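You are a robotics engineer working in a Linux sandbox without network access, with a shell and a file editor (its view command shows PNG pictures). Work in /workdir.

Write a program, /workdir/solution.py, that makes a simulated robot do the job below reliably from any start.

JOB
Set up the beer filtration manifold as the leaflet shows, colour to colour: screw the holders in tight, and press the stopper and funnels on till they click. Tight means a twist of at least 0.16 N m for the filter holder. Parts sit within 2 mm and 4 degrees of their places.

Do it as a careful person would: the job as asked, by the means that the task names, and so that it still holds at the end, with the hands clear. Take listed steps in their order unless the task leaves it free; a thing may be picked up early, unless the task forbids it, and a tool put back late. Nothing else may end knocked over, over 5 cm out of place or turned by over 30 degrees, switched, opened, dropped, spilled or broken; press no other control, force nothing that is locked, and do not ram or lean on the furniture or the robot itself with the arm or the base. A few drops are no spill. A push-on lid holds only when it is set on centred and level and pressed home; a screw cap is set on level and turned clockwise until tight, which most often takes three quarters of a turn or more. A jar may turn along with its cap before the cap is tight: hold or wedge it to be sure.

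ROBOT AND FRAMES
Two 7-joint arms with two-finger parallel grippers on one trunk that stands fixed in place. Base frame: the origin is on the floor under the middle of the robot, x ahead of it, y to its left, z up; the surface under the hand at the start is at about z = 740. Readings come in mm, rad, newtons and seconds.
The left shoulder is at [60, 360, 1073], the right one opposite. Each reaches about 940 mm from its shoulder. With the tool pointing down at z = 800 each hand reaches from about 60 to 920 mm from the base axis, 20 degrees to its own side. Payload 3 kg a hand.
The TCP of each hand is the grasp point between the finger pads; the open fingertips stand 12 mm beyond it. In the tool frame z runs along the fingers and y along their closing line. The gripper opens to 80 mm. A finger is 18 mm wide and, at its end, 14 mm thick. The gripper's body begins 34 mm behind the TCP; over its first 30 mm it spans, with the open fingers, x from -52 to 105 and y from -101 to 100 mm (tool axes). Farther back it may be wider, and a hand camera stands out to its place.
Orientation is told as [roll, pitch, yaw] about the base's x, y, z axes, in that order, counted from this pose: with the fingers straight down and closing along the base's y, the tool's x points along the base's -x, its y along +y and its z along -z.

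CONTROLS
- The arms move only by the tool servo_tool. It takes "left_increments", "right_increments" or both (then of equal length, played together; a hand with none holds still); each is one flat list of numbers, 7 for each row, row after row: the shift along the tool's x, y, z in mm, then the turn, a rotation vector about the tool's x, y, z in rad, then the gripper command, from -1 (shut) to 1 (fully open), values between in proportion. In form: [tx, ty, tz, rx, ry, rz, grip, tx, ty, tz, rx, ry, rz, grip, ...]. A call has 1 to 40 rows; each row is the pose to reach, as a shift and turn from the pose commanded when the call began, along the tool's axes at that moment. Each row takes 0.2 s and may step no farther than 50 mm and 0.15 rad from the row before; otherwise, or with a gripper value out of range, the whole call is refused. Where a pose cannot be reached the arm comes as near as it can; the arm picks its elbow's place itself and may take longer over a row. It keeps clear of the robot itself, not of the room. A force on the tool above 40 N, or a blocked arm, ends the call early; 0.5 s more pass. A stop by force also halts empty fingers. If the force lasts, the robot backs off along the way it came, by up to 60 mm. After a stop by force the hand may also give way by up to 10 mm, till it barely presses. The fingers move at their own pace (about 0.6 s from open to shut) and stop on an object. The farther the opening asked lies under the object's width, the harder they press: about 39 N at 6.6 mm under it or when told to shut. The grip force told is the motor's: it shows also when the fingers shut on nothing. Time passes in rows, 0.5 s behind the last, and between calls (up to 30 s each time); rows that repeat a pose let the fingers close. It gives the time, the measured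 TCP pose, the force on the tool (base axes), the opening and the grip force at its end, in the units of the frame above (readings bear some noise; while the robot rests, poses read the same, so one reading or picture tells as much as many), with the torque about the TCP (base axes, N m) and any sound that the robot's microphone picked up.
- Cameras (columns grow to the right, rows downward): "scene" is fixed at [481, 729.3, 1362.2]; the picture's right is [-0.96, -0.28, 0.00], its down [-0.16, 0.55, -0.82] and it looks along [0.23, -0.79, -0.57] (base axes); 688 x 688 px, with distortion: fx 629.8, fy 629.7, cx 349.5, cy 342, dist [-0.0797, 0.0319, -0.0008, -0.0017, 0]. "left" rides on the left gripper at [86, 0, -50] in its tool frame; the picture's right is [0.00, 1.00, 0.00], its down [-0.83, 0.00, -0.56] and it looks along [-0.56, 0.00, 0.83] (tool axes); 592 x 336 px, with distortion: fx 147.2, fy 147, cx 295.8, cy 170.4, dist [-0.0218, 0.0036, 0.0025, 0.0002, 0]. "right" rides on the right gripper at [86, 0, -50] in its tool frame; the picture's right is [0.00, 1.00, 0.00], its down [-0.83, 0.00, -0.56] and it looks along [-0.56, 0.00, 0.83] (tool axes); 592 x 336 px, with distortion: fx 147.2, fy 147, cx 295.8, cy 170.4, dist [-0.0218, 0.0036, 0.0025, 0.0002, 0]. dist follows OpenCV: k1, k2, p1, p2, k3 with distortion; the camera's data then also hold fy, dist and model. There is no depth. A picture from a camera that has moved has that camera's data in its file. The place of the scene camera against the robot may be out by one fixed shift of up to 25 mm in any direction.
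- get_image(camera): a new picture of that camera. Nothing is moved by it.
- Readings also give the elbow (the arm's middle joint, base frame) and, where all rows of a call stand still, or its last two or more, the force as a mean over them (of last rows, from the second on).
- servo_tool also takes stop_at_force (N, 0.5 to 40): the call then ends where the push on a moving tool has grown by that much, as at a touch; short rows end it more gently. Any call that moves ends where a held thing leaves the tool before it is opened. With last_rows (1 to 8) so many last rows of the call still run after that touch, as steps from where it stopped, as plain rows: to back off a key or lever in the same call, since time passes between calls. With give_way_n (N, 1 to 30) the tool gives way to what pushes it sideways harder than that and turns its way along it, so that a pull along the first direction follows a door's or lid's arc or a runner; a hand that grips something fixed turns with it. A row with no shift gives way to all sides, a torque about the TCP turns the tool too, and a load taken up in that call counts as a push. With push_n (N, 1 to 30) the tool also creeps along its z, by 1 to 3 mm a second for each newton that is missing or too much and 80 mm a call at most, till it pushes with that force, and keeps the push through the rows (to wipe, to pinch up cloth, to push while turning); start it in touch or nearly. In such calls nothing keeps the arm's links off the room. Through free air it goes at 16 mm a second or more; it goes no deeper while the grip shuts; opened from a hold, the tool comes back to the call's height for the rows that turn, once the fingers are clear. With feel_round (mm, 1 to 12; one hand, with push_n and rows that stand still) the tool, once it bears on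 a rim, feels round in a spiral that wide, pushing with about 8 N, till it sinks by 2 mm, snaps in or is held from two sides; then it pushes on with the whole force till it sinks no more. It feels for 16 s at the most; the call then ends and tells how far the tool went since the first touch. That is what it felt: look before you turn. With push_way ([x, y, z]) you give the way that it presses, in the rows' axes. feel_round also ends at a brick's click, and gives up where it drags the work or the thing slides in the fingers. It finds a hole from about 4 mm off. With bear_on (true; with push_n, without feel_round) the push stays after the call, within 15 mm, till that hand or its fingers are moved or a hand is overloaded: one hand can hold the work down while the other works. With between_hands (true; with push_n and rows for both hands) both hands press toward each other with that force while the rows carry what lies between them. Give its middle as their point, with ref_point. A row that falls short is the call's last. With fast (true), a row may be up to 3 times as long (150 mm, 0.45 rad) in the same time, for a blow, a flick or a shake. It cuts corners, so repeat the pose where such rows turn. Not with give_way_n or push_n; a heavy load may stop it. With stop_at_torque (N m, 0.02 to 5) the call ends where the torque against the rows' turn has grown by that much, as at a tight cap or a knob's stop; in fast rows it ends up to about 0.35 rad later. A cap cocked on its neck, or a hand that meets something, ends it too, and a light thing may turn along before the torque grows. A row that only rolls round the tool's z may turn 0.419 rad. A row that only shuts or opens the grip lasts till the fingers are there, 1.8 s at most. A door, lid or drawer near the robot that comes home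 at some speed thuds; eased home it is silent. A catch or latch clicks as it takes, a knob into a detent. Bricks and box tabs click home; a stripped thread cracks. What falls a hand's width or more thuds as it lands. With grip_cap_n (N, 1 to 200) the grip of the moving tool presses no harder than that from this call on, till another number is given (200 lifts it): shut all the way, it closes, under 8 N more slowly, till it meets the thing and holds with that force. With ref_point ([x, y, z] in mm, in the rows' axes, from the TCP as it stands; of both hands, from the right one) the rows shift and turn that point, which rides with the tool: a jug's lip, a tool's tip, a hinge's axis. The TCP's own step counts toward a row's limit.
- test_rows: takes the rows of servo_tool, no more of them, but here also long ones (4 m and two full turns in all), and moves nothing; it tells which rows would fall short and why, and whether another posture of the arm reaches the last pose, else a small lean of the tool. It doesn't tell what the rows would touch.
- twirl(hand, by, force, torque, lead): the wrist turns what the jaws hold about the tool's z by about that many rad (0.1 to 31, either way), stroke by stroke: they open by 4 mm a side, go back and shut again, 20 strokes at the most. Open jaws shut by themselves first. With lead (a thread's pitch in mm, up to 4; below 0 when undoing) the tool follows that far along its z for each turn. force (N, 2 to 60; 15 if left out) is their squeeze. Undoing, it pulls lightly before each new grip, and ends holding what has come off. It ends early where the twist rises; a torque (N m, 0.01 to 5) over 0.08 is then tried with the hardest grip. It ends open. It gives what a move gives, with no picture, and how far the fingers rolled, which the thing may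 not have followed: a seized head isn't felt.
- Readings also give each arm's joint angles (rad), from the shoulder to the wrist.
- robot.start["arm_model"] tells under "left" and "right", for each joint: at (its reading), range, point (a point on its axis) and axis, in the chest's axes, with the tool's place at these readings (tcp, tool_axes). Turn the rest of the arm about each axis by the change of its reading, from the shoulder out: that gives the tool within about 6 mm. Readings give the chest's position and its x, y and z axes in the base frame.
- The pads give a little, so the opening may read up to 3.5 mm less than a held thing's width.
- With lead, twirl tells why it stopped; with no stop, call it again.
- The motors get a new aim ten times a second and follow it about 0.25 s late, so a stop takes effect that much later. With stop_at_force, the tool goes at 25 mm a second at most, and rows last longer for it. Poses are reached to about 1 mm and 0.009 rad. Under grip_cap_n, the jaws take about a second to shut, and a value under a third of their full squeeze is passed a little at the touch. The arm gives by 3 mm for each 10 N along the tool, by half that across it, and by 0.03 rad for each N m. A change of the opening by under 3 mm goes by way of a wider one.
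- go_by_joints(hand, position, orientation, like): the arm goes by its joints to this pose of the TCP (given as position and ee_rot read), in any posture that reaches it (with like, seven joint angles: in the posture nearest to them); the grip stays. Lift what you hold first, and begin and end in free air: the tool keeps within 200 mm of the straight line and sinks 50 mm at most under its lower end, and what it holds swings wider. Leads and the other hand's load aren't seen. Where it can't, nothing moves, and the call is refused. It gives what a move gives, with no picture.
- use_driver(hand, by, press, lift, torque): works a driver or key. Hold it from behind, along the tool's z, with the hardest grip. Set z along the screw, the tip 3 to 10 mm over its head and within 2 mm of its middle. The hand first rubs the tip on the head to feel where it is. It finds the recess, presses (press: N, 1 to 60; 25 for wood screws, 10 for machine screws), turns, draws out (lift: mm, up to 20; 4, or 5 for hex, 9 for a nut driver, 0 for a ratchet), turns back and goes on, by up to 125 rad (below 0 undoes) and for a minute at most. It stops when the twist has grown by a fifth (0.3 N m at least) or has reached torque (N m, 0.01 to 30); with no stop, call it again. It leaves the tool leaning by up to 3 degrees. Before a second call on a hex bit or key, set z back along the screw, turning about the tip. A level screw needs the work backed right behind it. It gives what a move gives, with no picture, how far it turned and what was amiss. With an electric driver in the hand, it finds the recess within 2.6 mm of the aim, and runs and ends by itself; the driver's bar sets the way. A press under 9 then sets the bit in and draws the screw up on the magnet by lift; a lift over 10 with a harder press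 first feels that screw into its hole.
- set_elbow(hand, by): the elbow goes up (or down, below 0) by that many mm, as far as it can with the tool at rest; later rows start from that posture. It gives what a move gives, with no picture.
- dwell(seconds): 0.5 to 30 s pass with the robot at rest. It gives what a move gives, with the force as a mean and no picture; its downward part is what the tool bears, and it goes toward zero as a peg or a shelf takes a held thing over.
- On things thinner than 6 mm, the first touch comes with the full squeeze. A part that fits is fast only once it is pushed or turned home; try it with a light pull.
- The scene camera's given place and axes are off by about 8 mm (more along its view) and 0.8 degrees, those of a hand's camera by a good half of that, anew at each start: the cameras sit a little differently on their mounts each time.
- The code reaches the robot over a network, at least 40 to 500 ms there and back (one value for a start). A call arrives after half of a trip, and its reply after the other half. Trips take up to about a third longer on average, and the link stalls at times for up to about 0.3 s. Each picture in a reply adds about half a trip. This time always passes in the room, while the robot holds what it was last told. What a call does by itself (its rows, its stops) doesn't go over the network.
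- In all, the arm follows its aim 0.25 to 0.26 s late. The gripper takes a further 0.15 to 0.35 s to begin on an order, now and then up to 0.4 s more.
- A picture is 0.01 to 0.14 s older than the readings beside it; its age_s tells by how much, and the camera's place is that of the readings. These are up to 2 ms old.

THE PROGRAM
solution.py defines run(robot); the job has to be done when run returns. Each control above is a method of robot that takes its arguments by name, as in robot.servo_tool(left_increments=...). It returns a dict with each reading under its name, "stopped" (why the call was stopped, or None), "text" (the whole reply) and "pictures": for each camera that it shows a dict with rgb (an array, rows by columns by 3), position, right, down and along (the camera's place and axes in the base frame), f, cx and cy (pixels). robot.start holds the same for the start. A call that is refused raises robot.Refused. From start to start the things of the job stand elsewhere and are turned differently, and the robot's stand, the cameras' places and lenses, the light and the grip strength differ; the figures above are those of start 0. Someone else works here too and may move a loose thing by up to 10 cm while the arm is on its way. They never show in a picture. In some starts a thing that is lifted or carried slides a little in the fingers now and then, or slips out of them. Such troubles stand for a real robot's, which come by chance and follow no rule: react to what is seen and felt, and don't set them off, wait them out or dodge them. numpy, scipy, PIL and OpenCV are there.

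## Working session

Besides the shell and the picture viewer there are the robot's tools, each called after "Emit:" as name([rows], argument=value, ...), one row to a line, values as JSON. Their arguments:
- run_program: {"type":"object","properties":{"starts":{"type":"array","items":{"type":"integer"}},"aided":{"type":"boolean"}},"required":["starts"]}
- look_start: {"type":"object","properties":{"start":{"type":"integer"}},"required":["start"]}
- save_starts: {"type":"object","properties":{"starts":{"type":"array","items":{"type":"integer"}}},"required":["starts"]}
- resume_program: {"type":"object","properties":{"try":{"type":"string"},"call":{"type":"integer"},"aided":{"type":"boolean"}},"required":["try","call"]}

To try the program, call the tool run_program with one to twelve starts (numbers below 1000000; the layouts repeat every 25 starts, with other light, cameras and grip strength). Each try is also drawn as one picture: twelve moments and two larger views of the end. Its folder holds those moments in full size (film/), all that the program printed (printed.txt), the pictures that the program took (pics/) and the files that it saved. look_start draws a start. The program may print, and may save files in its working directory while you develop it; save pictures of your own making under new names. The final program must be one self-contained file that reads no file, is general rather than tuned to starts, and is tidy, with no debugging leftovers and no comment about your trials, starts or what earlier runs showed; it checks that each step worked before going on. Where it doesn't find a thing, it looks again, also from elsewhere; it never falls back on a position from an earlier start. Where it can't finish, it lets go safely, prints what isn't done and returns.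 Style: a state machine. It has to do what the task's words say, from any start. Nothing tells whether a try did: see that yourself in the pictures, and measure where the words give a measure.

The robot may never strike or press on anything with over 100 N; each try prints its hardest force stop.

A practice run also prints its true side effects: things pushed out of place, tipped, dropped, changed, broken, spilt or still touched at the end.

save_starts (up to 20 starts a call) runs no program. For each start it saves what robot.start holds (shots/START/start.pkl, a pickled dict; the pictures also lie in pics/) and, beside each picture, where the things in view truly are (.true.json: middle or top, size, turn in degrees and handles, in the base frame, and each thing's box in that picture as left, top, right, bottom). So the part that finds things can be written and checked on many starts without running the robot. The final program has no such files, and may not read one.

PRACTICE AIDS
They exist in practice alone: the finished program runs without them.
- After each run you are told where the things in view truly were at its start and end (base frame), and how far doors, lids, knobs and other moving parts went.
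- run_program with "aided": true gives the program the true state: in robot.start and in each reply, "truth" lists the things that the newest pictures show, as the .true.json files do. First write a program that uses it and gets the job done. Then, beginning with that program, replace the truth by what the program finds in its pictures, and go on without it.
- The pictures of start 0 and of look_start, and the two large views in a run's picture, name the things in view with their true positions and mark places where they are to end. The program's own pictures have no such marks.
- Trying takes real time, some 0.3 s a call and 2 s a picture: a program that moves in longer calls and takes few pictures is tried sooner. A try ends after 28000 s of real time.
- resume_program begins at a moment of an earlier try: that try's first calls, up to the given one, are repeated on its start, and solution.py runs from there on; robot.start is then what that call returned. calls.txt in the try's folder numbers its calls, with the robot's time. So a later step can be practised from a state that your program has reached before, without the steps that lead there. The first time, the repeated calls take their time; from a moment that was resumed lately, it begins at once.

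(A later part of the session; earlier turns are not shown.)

View /workdir/runs/003_start2/pics/000_scene.png

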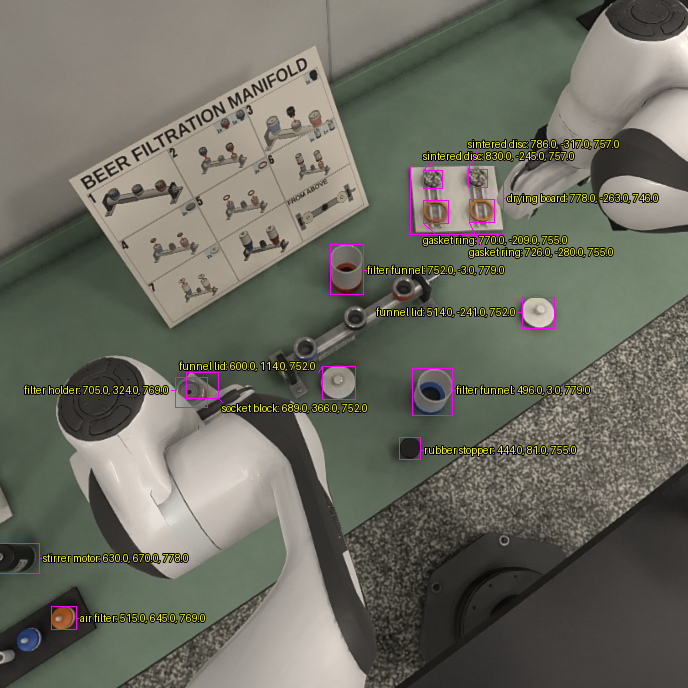

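```bash
cd /workdir; ls -R runs | head -30; python3 -c "
import cv2,numpy as np
ims=[cv2.imread(f'shots/{i}/pics/000_left.png') for i in range(24)]
m=np.vstack([np.hstack(ims[k*3:k*3+3]) for k in range(4)]); cv2.imwrite('dev/a.png',m)
ims=[cv2.imread(f'shots/{i}/pics/000_scene.png') for i in range(24)]
m=np.vstack([np.hstack(ims[6:9]),np.hstack(ims[9:12])]); cv2.imwrite('dev/b.png',m)
"; cat shots/1/pics/000_left.true.json | tr '}' '\n' | grep -i leaf; for i in 0 1 2 3 4 5 6 7 8; do cat shots/$i/pics/000_left.json; echo; done
```

```text
runs:
003_start2

runs/003_start2:
pics

runs/003_start2/pics:
000_left.json
000_left.png
000_right.json
000_right.png
000_scene.json
000_scene.png
, {"name": "manifold leaflet", "centre": [769.0, 154.0, 873.0], "size": [420.0, 193.0, 265.0], "yaw": -84.0, "tilt": 0, "foot_top_z": [740.0, 1005.0], "box": [185, 155, 359, 282]
{"position": [419.0, 127.1, 1107.9], "right": [-0.0007, 1.0, -0.0001], "down": [0.8271, 0.0007, 0.562], "along": [0.562, 0.0003, -0.8271], "f": 147.2, "cx": 295.8, "cy": 170.4, "fy": 147.0, "dist": [-0.0218, 0.0036, 0.0025, 0.0002, 0], "model": "radial", "age_s": 0.027}
{"position": [441.2, 232.4, 1135.8], "right": [-0.0003, 1.0, -0.0019], "down": [0.8268, 0.0013, 0.5625], "along": [0.5625, -0.0014, -0.8268], "f": 147.2, "cx": 295.8, "cy": 170.4, "fy": 147.0, "dist": [-0.0218, 0.0036, 0.0025, 0.0002, 0], "model": "radial", "age_s": 0.038}
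{"position": [463.2, 347.7, 1057.4], "right": [-0.0002, 1.0, 0.0002], "down": [0.8271, 0.0, 0.5621], "along": [0.5621, 0.0002, -0.8271], "f": 147.2, "cx": 295.8, "cy": 170.4, "fy": 147.0, "dist": [-0.0218, 0.0036, 0.0025, 0.0002, 0], "model": "radial", "age_s": 0.042}
{"position": [422.5, 284.8, 1114.4], "right": [-0.001, 1.0, -0.001], "down": [0.826, 0.0014, 0.5636], "along": [0.5636, -0.0002, -0.826], "f": 147.2, "cx": 295.8, "cy": 170.4, "fy": 147.0, "dist": [-0.0218, 0.0036, 0.0025, 0.0002, 0], "model": "radial", "age_s": 0.039}
{"position": [387.8, 212.9, 1095.2], "right": [0.001, 1.0, 0.0004], "down": [0.8266, -0.0011, 0.5628], "along": [0.5628, -0.0003, -0.8266], "f": 147.2, "cx": 295.8, "cy": 170.4, "fy": 147.0, "dist": [-0.0218, 0.0036, 0.0025, 0.0002, 0], "model": "radial", "age_s": 0.043}
{"position": [445.8, 312.3, 1065.8], "right": [0.0007, 1.0, 0.0004], "down": [0.8266, -0.0008, 0.5629], "along": [0.5629, -0.0001, -0.8266], "f": 147.2, "cx": 295.8, "cy": 170.4, "fy": 147.0, "dist": [-0.0218, 0.0036, 0.0025, 0.0002, 0], "model": "radial", "age_s": 0.031}
{"position": [588.1, 108.6, 1139.1], "right": [0.0006, 1.0, -0.0002], "down": [0.8263, -0.0004, 0.5632], "along": [0.5632, -0.0005, -0.8263], "f": 147.2, "cx": 295.8, "cy": 170.4, "fy": 147.0, "dist": [-0.0218, 0.0036, 0.0025, 0.0002, 0], "model": "radial", "age_s": 0.049}
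{"position": [494.5, 197.9, 1072.0], "right": [0.0015, 1.0, -0.0007], "down": [0.8277, -0.0008, 0.5612], "along": [0.5612, -0.0015, -0.8277], "f": 147.2, "cx": 295.8, "cy": 170.4, "fy": 147.0, "dist": [-0.0218, 0.0036, 0.0025, 0.0002, 0], "model": "radial", "age_s": 0.101}
{"position": [433.8, 186.9, 1148.5], "right": [-0.0004, 1.0, -0.0011], "down": [0.8266, 0.001, 0.5627], "along": [0.5627, -0.0007, -0.8266], "f": 147.2, "cx": 295.8, "cy": 170.4, "fy": 147.0, "dist": [-0.0218, 0.0036, 0.0025, 0.0002, 0], "model": "radial", "age_s": 0.044}
```

View /workdir/dev/a.png

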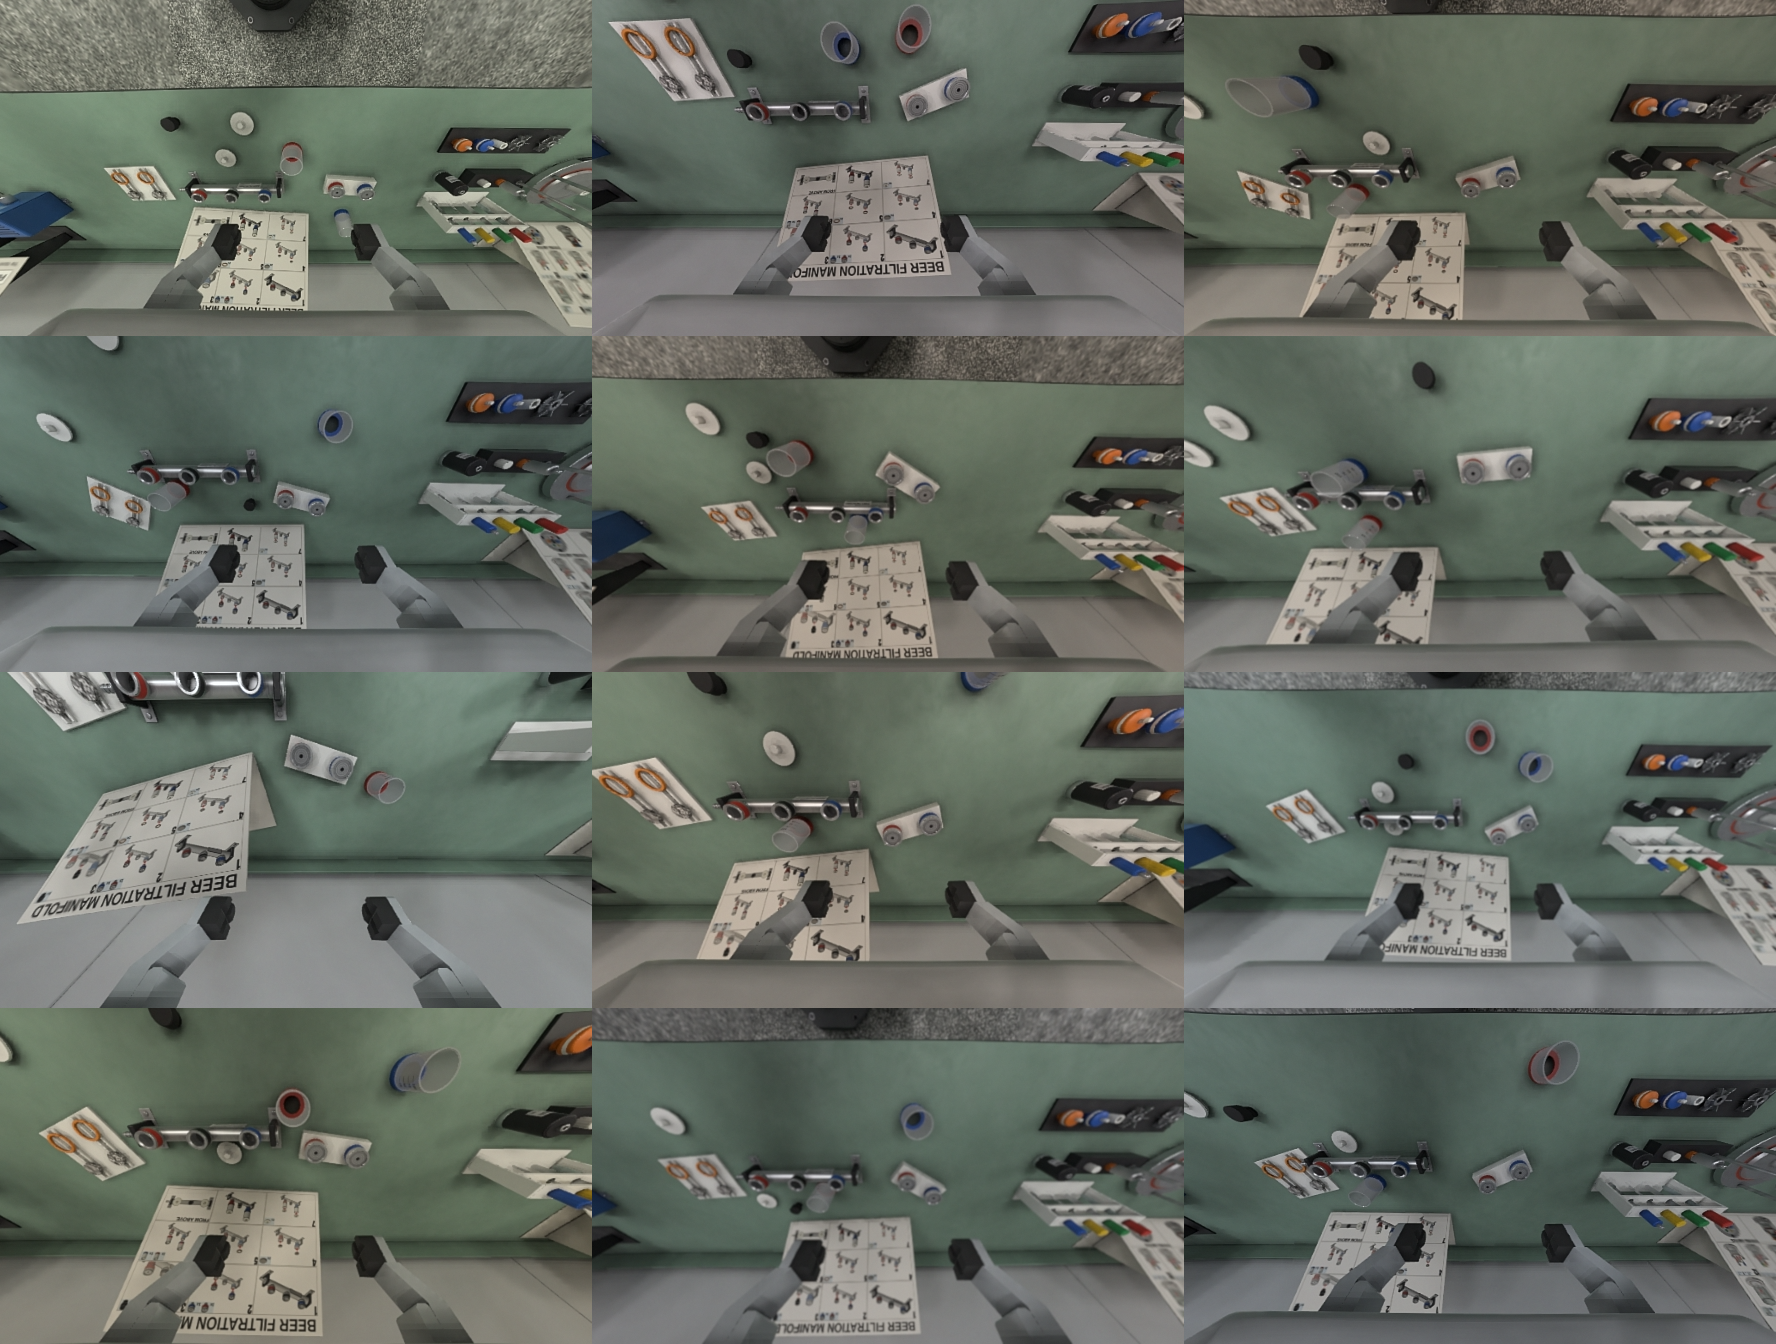

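```bash
cd /workdir; cat > dev/lib0.py <<'E'
import numpy as np, pickle, time
from scipy.spatial.transform import Rotation as Rot
R0=np.diag([-1.,1,-1])
def rpy2R(r): return Rot.from_euler('xyz',r).as_matrix()@R0
def down(yaw=0,pitch=0,roll=0): return rpy2R([roll,pitch,yaw])
class Arm:
    def __init__(s,robot,hand,st):
        s.robot=robot; s.hand=hand; s.st=st; s.grip=1.0; s.n=0
    @property
    def p(s): return np.array(s.st['r'][s.hand+'_position'],float)
    @property
    def R(s): return rpy2R(s.st['r'][s.hand+'_ee_rot'])
    def call(s,rows,**kw):
        r=s.robot.servo_tool(**{s.hand+'_increments':[float(v) for row in rows for v in row]},**kw)
        s.st['r']=r
        return r
    def rows(s,p,R=None,step=30,rstep=0.12,grip=None,hold=0):
        if grip is not None: s.grip=grip
        d=s.R.T@(np.array(p,float)-s.p)
        w=Rot.from_matrix(s.R.T@R).as_rotvec() if R is not None else np.zeros(3)
        n=int(max(1,np.ceil(np.linalg.norm(d)/step),np.ceil(np.linalg.norm(w)/rstep)))
        rows=[[*(d*k/n),*(w*k/n),s.grip] for k in range(1,n+1)]
        return rows+[rows[-1]]*hold
    def go(s,p,R=None,step=30,rstep=0.12,grip=None,hold=0,**kw):
        return s.call(s.rows(p,R,step,rstep,grip,hold),**kw)
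    def shut(s,g,**kw):
        s.grip=g
        return s.call([[0,0,0,0,0,0,g]]*3,**kw)
    def brief(s,tag=''):
        r=s.st['r'];h=s.hand
        print(tag,'t',r['time_s'],'p',r[h+'_position'],'rot',r[h+'_ee_rot'],'F',r[h+'_force'],'M',r[h+'_moment'],'w',r[h+'_grip_width'],'ff',r[h+'_finger_force'],'stop',r['stopped'], {k:v for k,v in r.items() if 'sound' in k})
    def pic(s,name=None,cam=None):
        r=s.robot.get_image(camera=cam or s.hand)
        s.n+=1
        pickle.dump(r,open(f'{name or s.hand+str(s.n)}.pkl','wb'))
        return r
def opening(mm): return float(np.clip(mm/40-1,-1,1))
E
cat dev/lib0.py > solution.py; cat >> solution.py <<'E'
def run(robot):
    st={'r':robot.start}
    L=Arm(robot,'left',st); Rr=Arm(robot,'right',st)
    print(robot.start['truth'])
    print([m for m in dir(robot) if not m.startswith('__')])
    t=time.time(); r=L.go([700,290,900],down(0)); print(time.time()-t, r.keys(), r['pictures'].keys()); print(r['text'])
    t=time.time(); r=L.pic('a1'); print(time.time()-t, r.keys(), r['pictures'].keys()); print(r['text'])
    L.go([717,335,830],down(0)); L.brief(); L.pic('a2')
    L.go([717,335,900],down(0)); 
    L.go([715,40,930],down(0)); L.brief(); L.pic('a3')
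    L.go([715,40,870],down(0)); L.brief(); L.pic('a4')
    L.go([740,-40,870],down(0)); L.brief(); L.pic('a5')
    L.go([740,-40,950],down(0)); 
    L.go([650,115,870],down(0)); L.brief(); L.pic('a6')
    L.go([600,115,860],down(0)); L.brief(); L.pic('a7')
    L.go([500,250,1000],down(0))
    Rr.go([713,-379,850],down(0)); Rr.brief(); Rr.pic('b1')
    Rr.go([760,-379,800],down(0)); Rr.brief(); Rr.pic('b2')
    Rr.go([700,-379,790],down(0)); Rr.brief(); Rr.pic('b3')
    Rr.go([700,-379,850],down(0));
    Rr.go([540,-175,800],down(0)); Rr.brief(); Rr.pic('b4')
    Rr.go([540,-20,800],down(0)); Rr.brief(); Rr.pic('b5')
    Rr.go([540,-20,950],down(0)); Rr.brief()
    Rr.go([760,-70,950],down(0,-0.3)); Rr.brief(); Rr.pic('b6')
E
```

```text
(no output)
```

Emit:
run_program(starts=[0], aided=true)

```text
start 0: the program ran to its end; ended at 35 s after 31 calls; force stops 0; side effects: none; picture: runs/004_start0/film.png
truly, at the start (base frame, mm): sintered disc middle [748.0, -336.0, 757.0], turned -89.0 degrees; gasket ring middle [678.0, -338.0, 755.0], turned -89.0 degrees; funnel lid middle [615.0, -72.0, 752.0], turned -107.0 degrees; sintered disc middle [749.0, -420.0, 757.0], turned -89.0 degrees; gasket ring middle [679.0, -422.0, 755.0], turned -89.0 degrees; funnel lid middle [519.0, -6.0, 752.0], turned 151.0 degrees; filter holder middle [717.0, 335.0, 769.0], turned -95.0 degrees; filter funnel middle [865.0, 295.0, 779.0], turned -142.0 degrees; filter holder middle [709.0, 245.0, 769.0], turned -95.0 degrees; filter funnel middle [599.0, 115.0, 779.0], turned 15.0 degrees; rubber stopper middle [513.0, -175.0, 755.0], turned 64.0 degrees; drying board middle [713.0, -379.0, 746.0], turned -89.0 degrees; socket block middle [713.0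, 290.0, 752.0], turned -95.0 degrees
truly, at the end (base frame, mm): sintered disc middle [748.0, -336.0, 757.0], turned -89.0 degrees; gasket ring middle [678.0, -338.0, 755.0], turned -89.0 degrees; funnel lid middle [615.0, -72.0, 752.0], turned -107.0 degrees; sintered disc middle [749.0, -420.0, 757.0], turned -89.0 degrees; gasket ring middle [679.0, -422.0, 755.0], turned -89.0 degrees; funnel lid middle [519.0, -6.0, 752.0], turned 151.0 degrees; filter holder middle [717.0, 335.0, 769.0], turned -95.0 degrees; filter funnel middle [865.0, 295.0, 779.0], turned -142.0 degrees; filter holder middle [709.0, 245.0, 769.0], turned -95.0 degrees; filter funnel middle [599.0, 115.0, 779.0], turned 15.0 degrees; rubber stopper middle [513.0, -175.0, 755.0], turned 64.0 degrees; manifold leaflet middle [934.0, -47.0, 873.0], turned -95.0 degrees; socket block middle [713.0, 290.0, 752.0], turned -95.0 degrees; drying board middle [713.0, -379.0, 746.0], turned -89.0 degrees; stirrer motor middle [680.0, 570.0, 778.0], turned -90.0 degrees
s']) dict_keys([])
time_s: 2.6
left_position: [700.2, 287.9, 901.6]
left_ee_rot: [-0.002, 0.002, -0.002]
left_force: [0.4, -0.4, 0.8]
left_moment: [0.02, -0.06, -0.01]
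left_grip_width: 80.0
left_finger_force: 0.0
left_joint angles: [0.155, 0.49, -0.047, 1.84, 0.031, 0.813, 0.091]
left_elbow: [276.6, 328.6, 1314.1]
right_position: [467.2, -241.9, 1023.5]
right_ee_rot: [0.0, 0.0, 0.0]
right_force: [-0.5, 0.4, -0.3]
right_moment: [0.04, 0.0, -0.01]
right_grip_width: 79.8
right_finger_force: 0.1
right_joint angles: [0.141, -0.314, 0.14, 2.538, 0.054, 0.916, 0.241]
right_elbow: [40.6, -352.0, 1400.7]
left joints allow a turn about the tool's z of: [4.363, -2.443]
chest position: [-0.1, -0.2, 1072.9]
chest axes: [[1.0, 0.0, 0.0002], [0.0, 1.0, 0.0001], [-0.0002, -0.0001, 1.0]]
1.349611520767212 dict_keys(['stopped', 'text', 'taken', 'truth', 'pictures']) dict_keys(['left'])
taken
 t 4.1 p [715.9, 337.2, 828.8] rot [-0.002, 0.0, 0.0] F [-0.1, -0.1, 0.8] M [0.07, 0.0, 0.02] w 80.0 ff 0.0 stop None {}
 t 8.3 p [715.0, 39.0, 929.9] rot [0.003, 0.0, 0.0] F [0.8, 0.4, 0.4] M [-0.02, -0.03, -0.03] w 80.0 ff 0.1 stop None {}
 t 9.5 p [715.2, 40.7, 871.4] rot [0.003, 0.0, 0.002] F [-0.7, -0.1, 0.0] M [0.0, 0.0, -0.02] w 80.0 ff 0.1 stop None {}
 t 11.0 p [740.2, -40.6, 868.1] rot [-0.002, 0.002, 0.002] F [0.0, 0.6, 0.1] M [0.03, 0.0, 0.02] w 80.0 ff 0.1 stop None {}
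 t 14.6 p [650.3, 114.9, 866.5] rot [-0.002, -0.009, 0.0] F [-0.6, -0.3, 0.1] M [0.02, -0.04, 0.0] w 80.0 ff 0.1 stop None {}
 t 15.8 p [601.6, 114.3, 863.9] rot [0.007, 0.001, -0.007] F [0.5, -0.4, 0.0] M [0.01, -0.01, 0.02] w 80.0 ff 0.0 stop None {}
 t 21.3 p [711.3, -380.2, 852.1] rot [0.0, 0.003, 0.0] F [0.0, 0.9, -0.3] M [0.02, 0.0, 0.0] w 79.8 ff 0.2 stop None {}
 t 22.8 p [760.9, -378.2, 802.0] rot [0.0, 0.002, 0.0] F [1.4, 0.5, -0.3] M [-0.02, -0.01, 0.0] w 79.8 ff 0.0 stop None {}
 t 24.2 p [699.4, -378.6, 786.3] rot [0.0, -0.005, 0.0] F [-0.1, -0.4, 0.0] M [-0.01, 0.0, -0.01] w 79.8 ff 0.2 stop None {}
 t 28.3 p [541.5, -174.8, 798.0] rot [-0.002, -0.003, -0.001] F [-0.1, 1.2, -0.3] M [0.0, 0.01, 0.02] w 79.8 ff 0.1 stop None {}
 t 30.4 p [538.8, -18.9, 797.1] rot [0.003, 0.004, -0.002] F [0.2, -0.2, 0.5] M [0.04, 0.01, 0.0] w 79.8 ff 0.1 stop None {}
 t 32.4 p [540.6, -19.9, 953.3] rot [-0.002, -0.004, 0.0] F [0.3, 0.7, -0.9] M [0.0, 0.02, -0.01] w 79.8 ff 0.0 stop None {}
 t 34.7 p [762.5, -71.3, 948.1] rot [0.0, -0.293, 0.003] F [0.0, -0.6, 0.0] M [-0.05, -0.01, 0.02] w 79.8 ff 0.1 stop None {}
```

```bash
cd /workdir; ls runs/004_start0 runs/004_start0/pics; head -c 2500 runs/004_start0/printed.txt; cat runs/004_start0/calls.txt | head; cat > dev/mont.py <<'E'
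import sys,cv2,numpy as np
def mont(files,out,cols=2,scale=1.6,crop=None):
    ims=[]
    for f in files:
        im=cv2.imread(f) if isinstance(f,str) else f
        if crop: im=im[crop[1]:crop[3],crop[0]:crop[2]]
        im=cv2.resize(im,None,fx=scale,fy=scale,interpolation=cv2.INTER_CUBIC)
        if isinstance(f,str): cv2.putText(im,f.split('/')[-1],(3,14),0,0.5,(0,255,255),1)
        ims.append(im)
    h=max(i.shape[0] for i in ims); w=max(i.shape[1] for i in ims)
    ims=[cv2.copyMakeBorder(i,0,h-i.shape[0],0,w-i.shape[1],0) for i in ims]
    while len(ims)%cols: ims.append(ims[0]*0)
    cv2.imwrite(out,np.vstack([np.hstack(ims[i:i+cols]) for i in range(0,len(ims),cols)]))
if __name__=='__main__':
    a=sys.argv
    crop=None if a[4]=='-' else list(map(int,a[4].split(',')))
    mont(a[5:],a[1],int(a[2]),float(a[3]),crop)
E
python3 dev/mont.py dev/a.png 2 1.6 - $(ls runs/004_start0/pics/*left.png | tail -7 | head -6)
```

```text
runs/004_start0:
a1.pkl
a2.pkl
a3.pkl
a4.pkl
a5.pkl
a6.pkl
a7.pkl
b1.pkl
b2.pkl
b3.pkl
b4.pkl
b5.pkl
b6.pkl
calls.txt
film
film.png
pics
printed.txt
solution.py

runs/004_start0/pics:
000_left.json
000_left.png
000_right.json
000_right.png
000_scene.json
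000_scene.png
002_left.json
002_left.png
004_left.json
004_left.png
008_left.json
008_left.png
010_left.json
010_left.png
013_left.json
013_left.png
016_left.json
016_left.png
018_left.json
018_left.png
022_right.json
022_right.png
024_right.json
024_right.png
027_right.json
027_right.png
030_right.json
030_right.png
033_right.json
033_right.png
036_right.json
036_right.png
[{'name': 'sintered disc', 'centre': [748.0, -336.0, 757.0], 'size': [35.0, 35.0, 8.0], 'yaw': -89.0, 'tilt': 0, 'foot_top_z': [753.0, 760.0]}, {'name': 'gasket ring', 'centre': [678.0, -338.0, 755.0], 'size': [45.0, 45.0, 5.0], 'yaw': -89.0, 'tilt': 0, 'foot_top_z': [753.0, 758.0]}, {'name': 'funnel lid', 'centre': [615.0, -72.0, 752.0], 'size': [56.0, 56.0, 25.0], 'yaw': -107.0, 'tilt': 0, 'foot_top_z': [740.0, 765.0]}, {'name': 'sintered disc', 'centre': [749.0, -420.0, 757.0], 'size': [35.0, 35.0, 8.0], 'yaw': -89.0, 'tilt': 0, 'foot_top_z': [753.0, 760.0]}, {'name': 'gasket ring', 'centre': [679.0, -422.0, 755.0], 'size': [45.0, 45.0, 5.0], 'yaw': -89.0, 'tilt': 0, 'foot_top_z': [753.0, 758.0]}, {'name': 'funnel lid', 'centre': [519.0, -6.0, 752.0], 'size': [56.0, 56.0, 25.0], 'yaw': 151.0, 'tilt': 0, 'foot_top_z': [740.0, 765.0]}, {'name': 'filter holder', 'centre': [717.0, 335.0, 769.0], 'size': [46.0, 46.0, 46.0], 'yaw': -95.0, 'tilt': 0, 'foot_top_z': [746.0, 792.0]}, {'name': 'filter funnel', 'centre': [865.0, 295.0, 779.0], 'size': [56.0, 56.0, 78.0], 'yaw': -142.0, 'tilt': 0, 'foot_top_z': [740.0, 818.0]}, {'name': 'filter holder', 'centre': [709.0, 245.0, 769.0], 'size': [46.0, 46.0, 46.0], 'yaw': -95.0, 'tilt': 0, 'foot_top_z': [746.0, 792.0]}, {'name': 'filter funnel', 'centre': [599.0, 115.0, 779.0], 'size': [56.0, 56.0, 78.0], 'yaw': 15.0, 'tilt': 0, 'foot_top_z': [740.0, 818.0]}, {'name':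 'rubber stopper', 'centre': [513.0, -175.0, 755.0], 'size': [32.0, 32.0, 30.0], 'yaw': 64.0, 'tilt': 0, 'foot_top_z': [740.0, 770.0]}, {'name': 'drying board', 'centre': [713.0, -379.0, 746.0], 'size': [160.0, 140.0, 13.0], 'yaw': -89.0, 'tilt': 0, 'foot_top_z': [740.0, 753.0]}, {'name': 'socket block', 'centre': [713.0, 290.0, 752.0], 'size': [150.0, 60.0, 24.0], 'yaw': -95.0, 'tilt': 0, 'foot_top_z': [740.0, 764.0]}]
['Refused', '_answer', '_n', 'start']
1.6056427955627441 dict_keys(['stopped', 'text', 'time_s', 'left_position', 'left_ee_rot', 'left_force', 'left_moment', 'left_grip_width', 'left_finger_force', 'left_joint angles', 'left_elbow', 'right_position', 'right_ee_rot', 'right_force', 'right_moment', 'right_grip_width', 'right_finger_force', 'right_joint angles', 'right_elbow', "left joints allow a turn about the tool's z of", 'chest position', 'chest axes', 'truth', 'pictures']) dict_keys([])
time_s: 2.6
left_position: [700.2, 287.9, 901.6]
left_ee_rot: [-0.002, 0.002, -0.002]
left_force: [0.4, -0.4, 0.8]
left_moment: [0.02, -0.06, -0.01]
lef1 2.6 s servo_tool
2 2.8 s get_image
3 4.1 s servo_tool
4 4.2 s get_image
5 5.6 s servo_tool
6 8.3 s servo_tool
7 8.4 s get_image
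8 9.5 s servo_tool
9 9.7 s get_image
10 11.0 s servo_tool
```

View /workdir/dev/a.png

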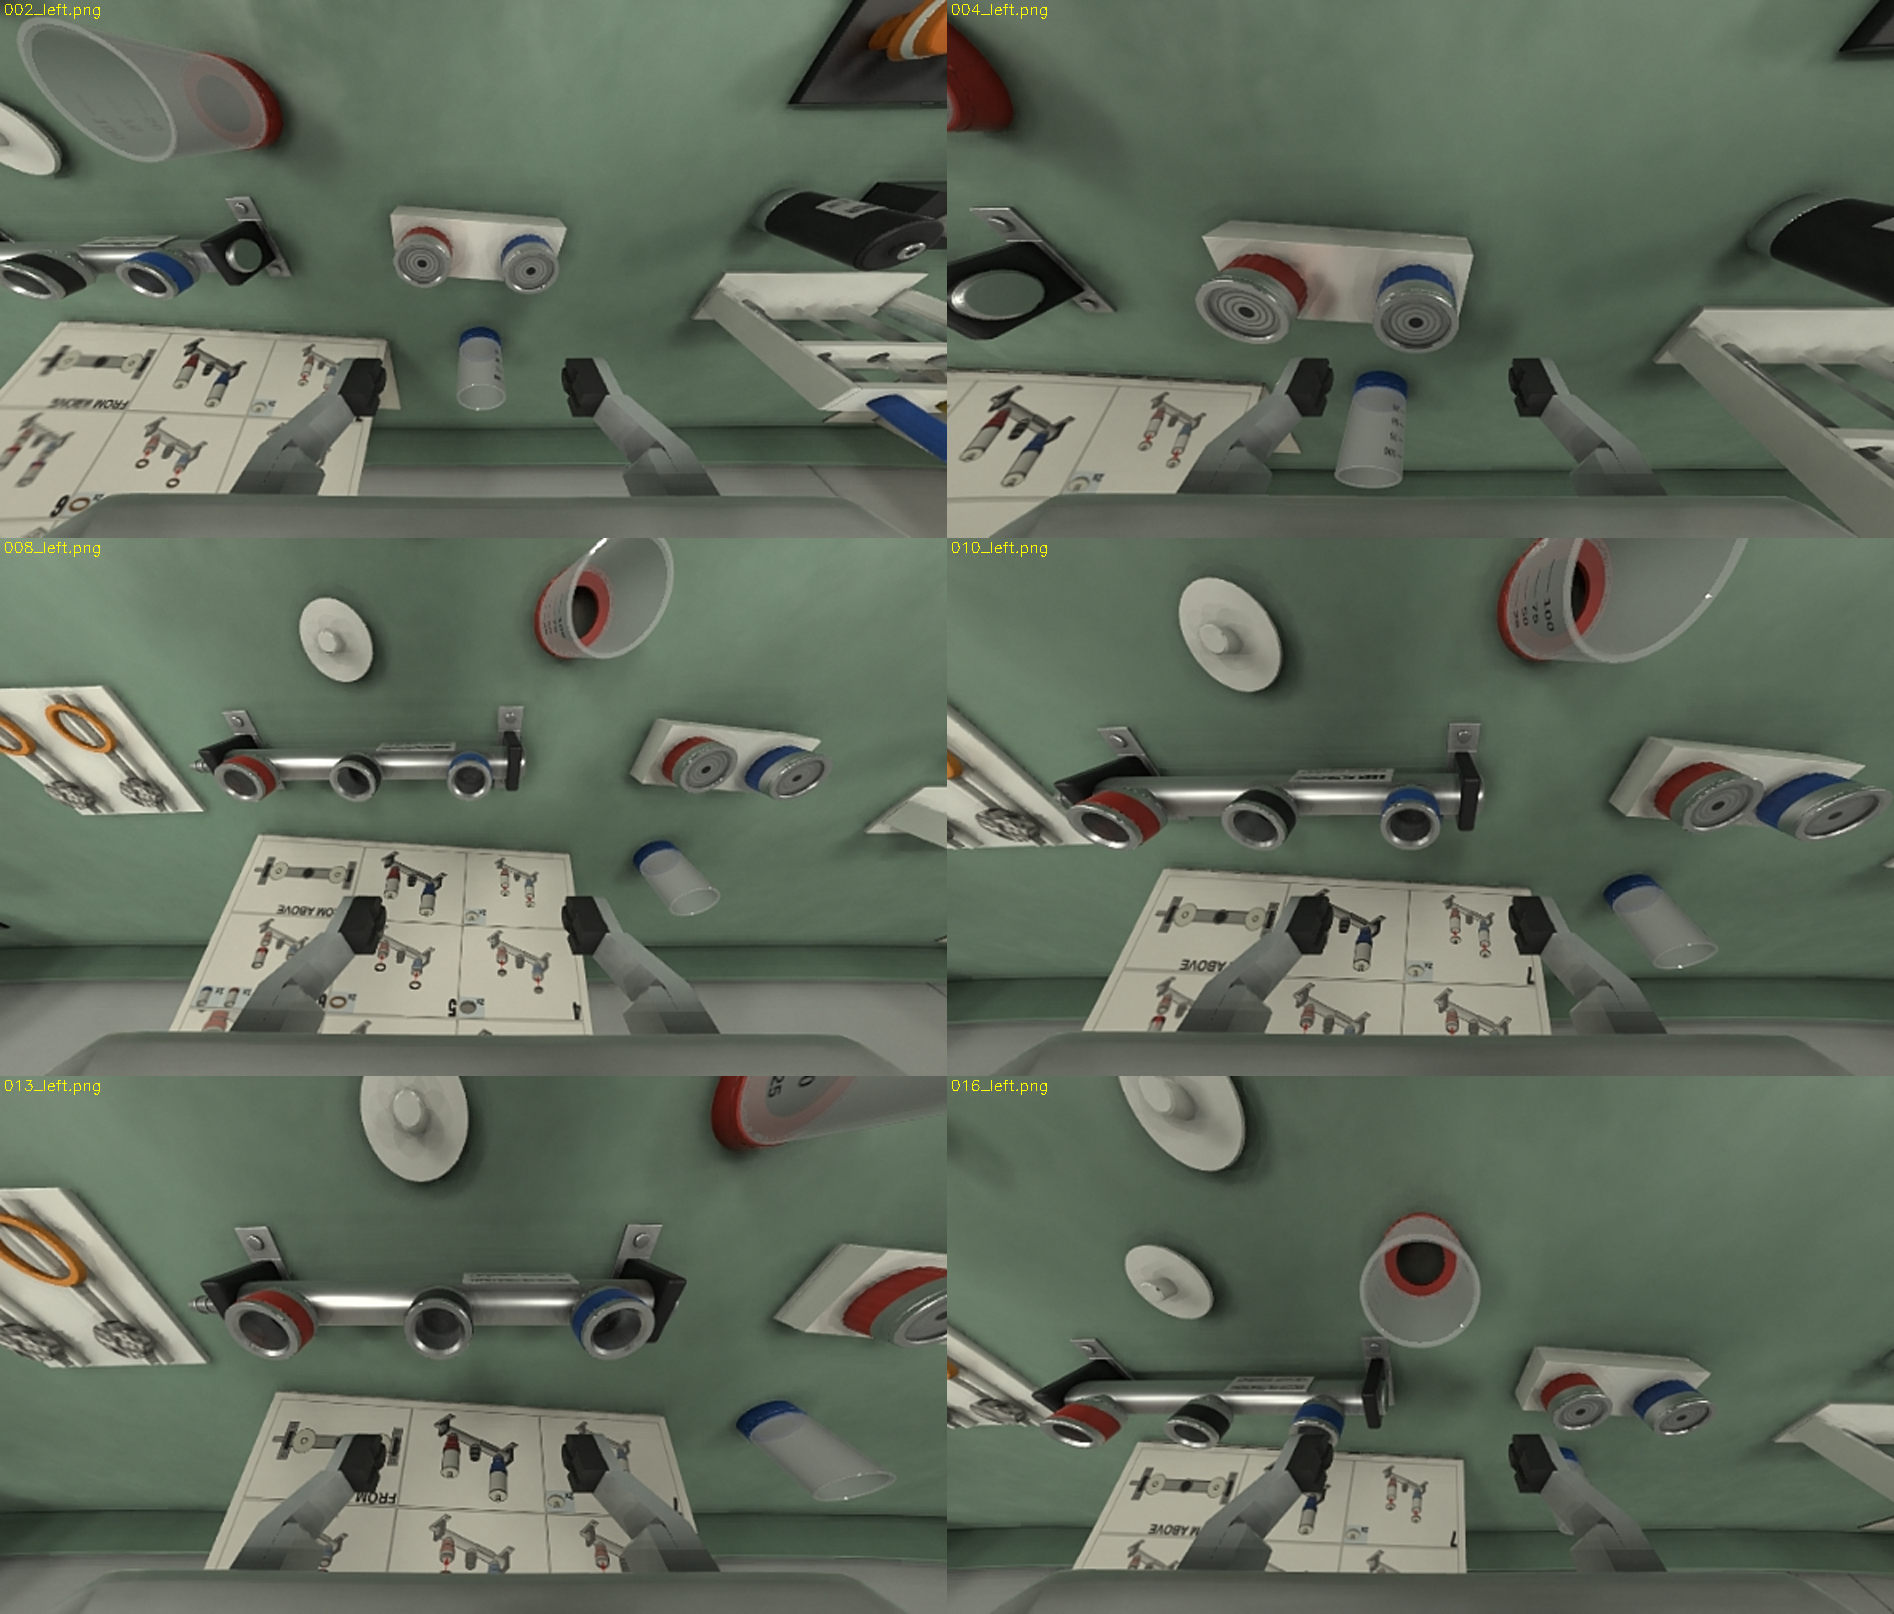

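```bash
cd /workdir; python3 dev/mont.py dev/a.png 2 1.6 - $(ls runs/004_start0/pics/*right.png | tail -6)
```

```text
(no output)
```

View /workdir/dev/a.png

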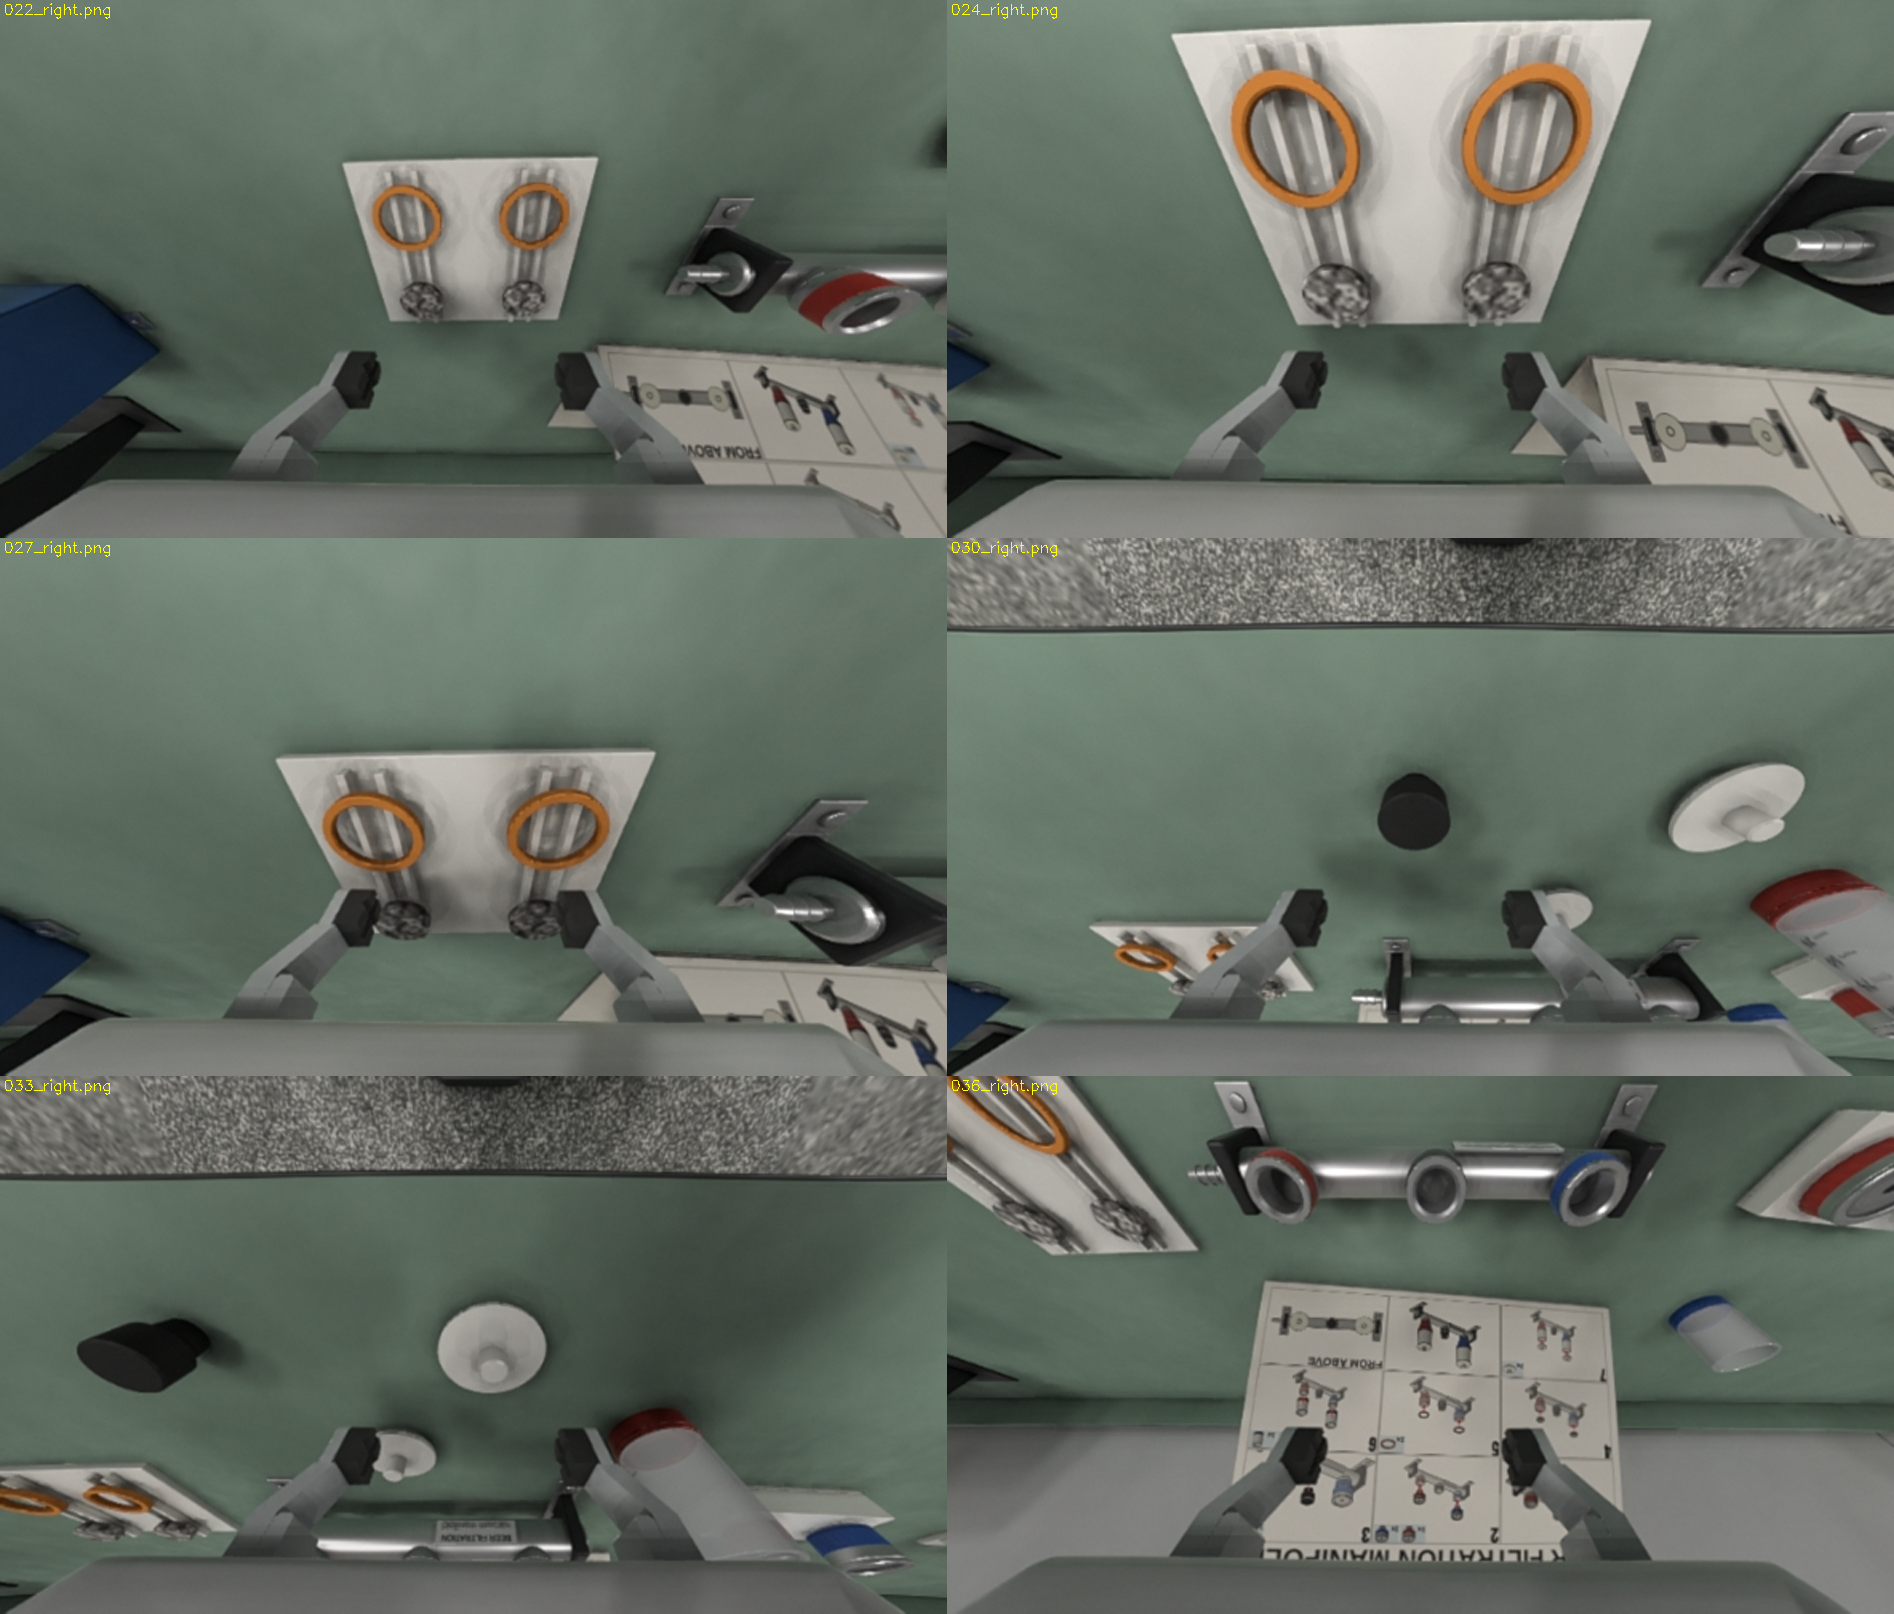

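View /workdir/runs/004_start0/film.png

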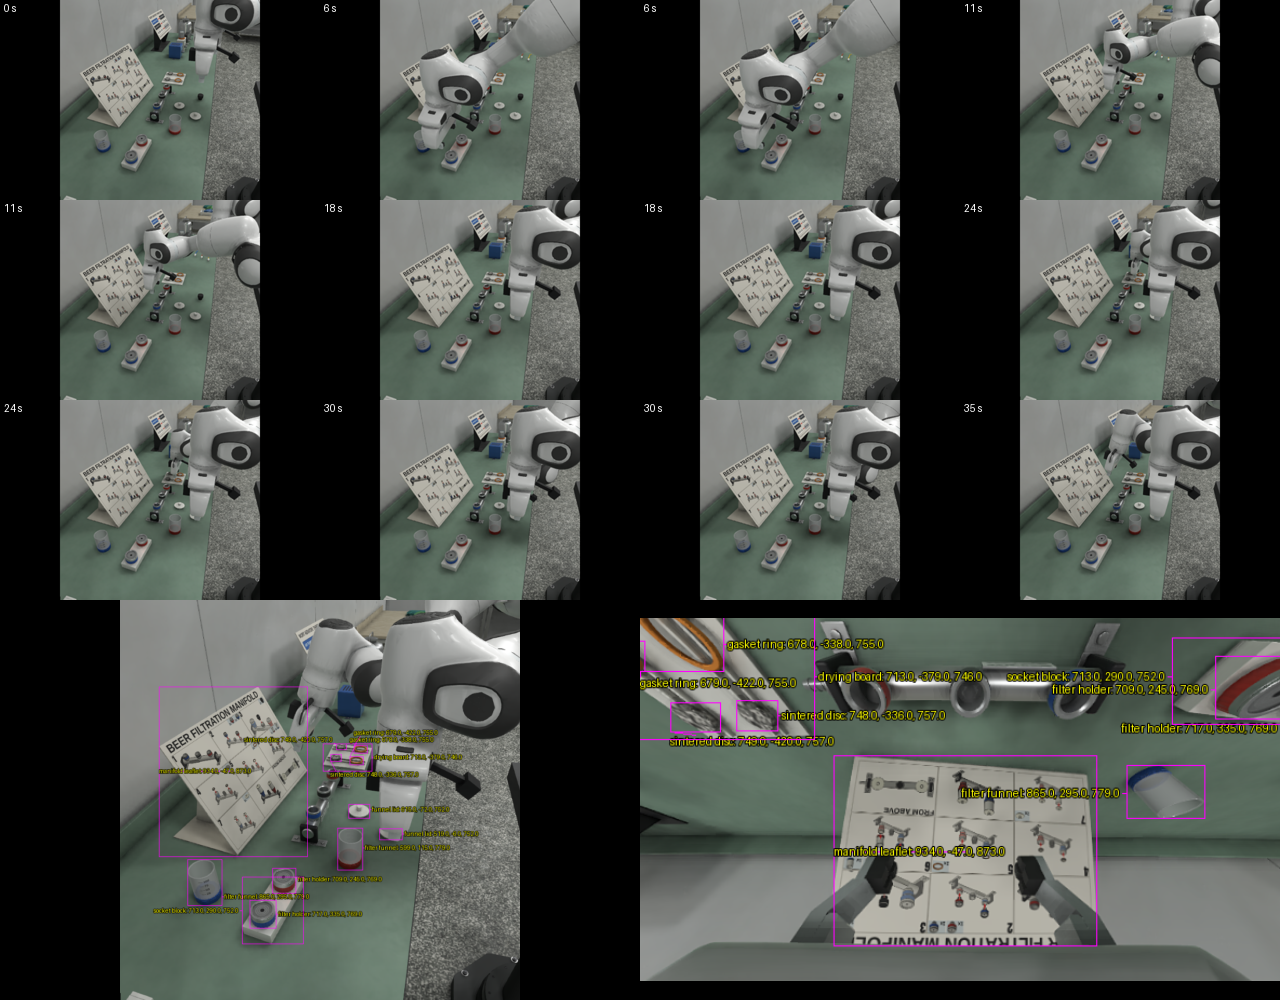

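```bash
cd /workdir; cat dev/lib0.py > solution.py; cat >> solution.py <<'E'
def run(robot):
    st={'r':robot.start}
    L=Arm(robot,'left',st); Rr=Arm(robot,'right',st)
    data=[]
    def shot(A):
        r=robot.get_image(camera=A.hand); c=r['pictures'][A.hand]
        Rc=np.array([c['right'],c['down'],c['along']]).T
        print('   cam in tool',np.round(A.R.T@(c['position']-A.p),2),np.round(Rot.from_matrix(A.R.T@Rc).as_rotvec(),4),c['age_s'])
        data.append((A.hand,A.p,A.R,c,dict(st['r'])))
    Rr.go([450,-450,1000],down(0))
    for p,y,pi in [([715,-50,900],0,0),([740,-50,870],0,0),([715,0,880],0.8,0),([715,0,880],1.5,0),([715,-50,900],0,0),([715,-80,880],-0.8,0),([715,-80,880],-1.5,0),([715,-50,900],0,0),([700,-50,890],0,-0.4),([660,-50,880],0,-0.7),([760,-50,900],0,0.3),([715,40,860],0,0)]:
        R=down(y,pi)
        L.go(p,R,hold=1); print('err',np.round(L.p-p,1),np.round(Rot.from_matrix(L.R@R.T).as_rotvec(),3), st['r']['left_joint angles'])
        L.go(p,R,hold=1); print('err',np.round(L.p-p,1),np.round(Rot.from_matrix(L.R@R.T).as_rotvec(),3))
        shot(L)
    print('small steps')
    for d in [(0.3,0,0)]*4+[(-0.3,0,0)]*4+[(0,0.3,0)]*4+[(0,-0.3,0)]*4+[(0,0,0.3)]*4+[(0,0,-0.3)]*4:
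        L.call([[*d,0,0,0,1]]); L.brief(d)
    r=robot.dwell(seconds=3); st['r']=r; L.brief('dwell'); print(r['text'])
    for w in [60,40,20,0]:
        L.shut(opening(w)); L.brief(w); shot(L)
    L.shut(1)
    L.go([500,400,1000],down(0))
    for p,y,pi in [([715,-50,900],0,0),([740,-50,870],0,0),([715,0,880],0.8,0),([715,0,880],1.5,0),([715,-50,900],0,0),([715,-80,880],-0.8,0),([715,-80,880],-1.5,0),([715,-50,900],0,0),([700,-50,890],0,-0.4),([660,-50,880],0,-0.7),([760,-50,900],0,0.3),([715,-140,860],0,0)]:
        R=down(y,pi)
        Rr.go(p,R,hold=1); print('err',np.round(Rr.p-p,1),np.round(Rot.from_matrix(Rr.R@R.T).as_rotvec(),3), st['r']['right_joint angles'])
        shot(Rr)
    pickle.dump(data,open('data.pkl','wb'))
E
```

```text
(no output)
```

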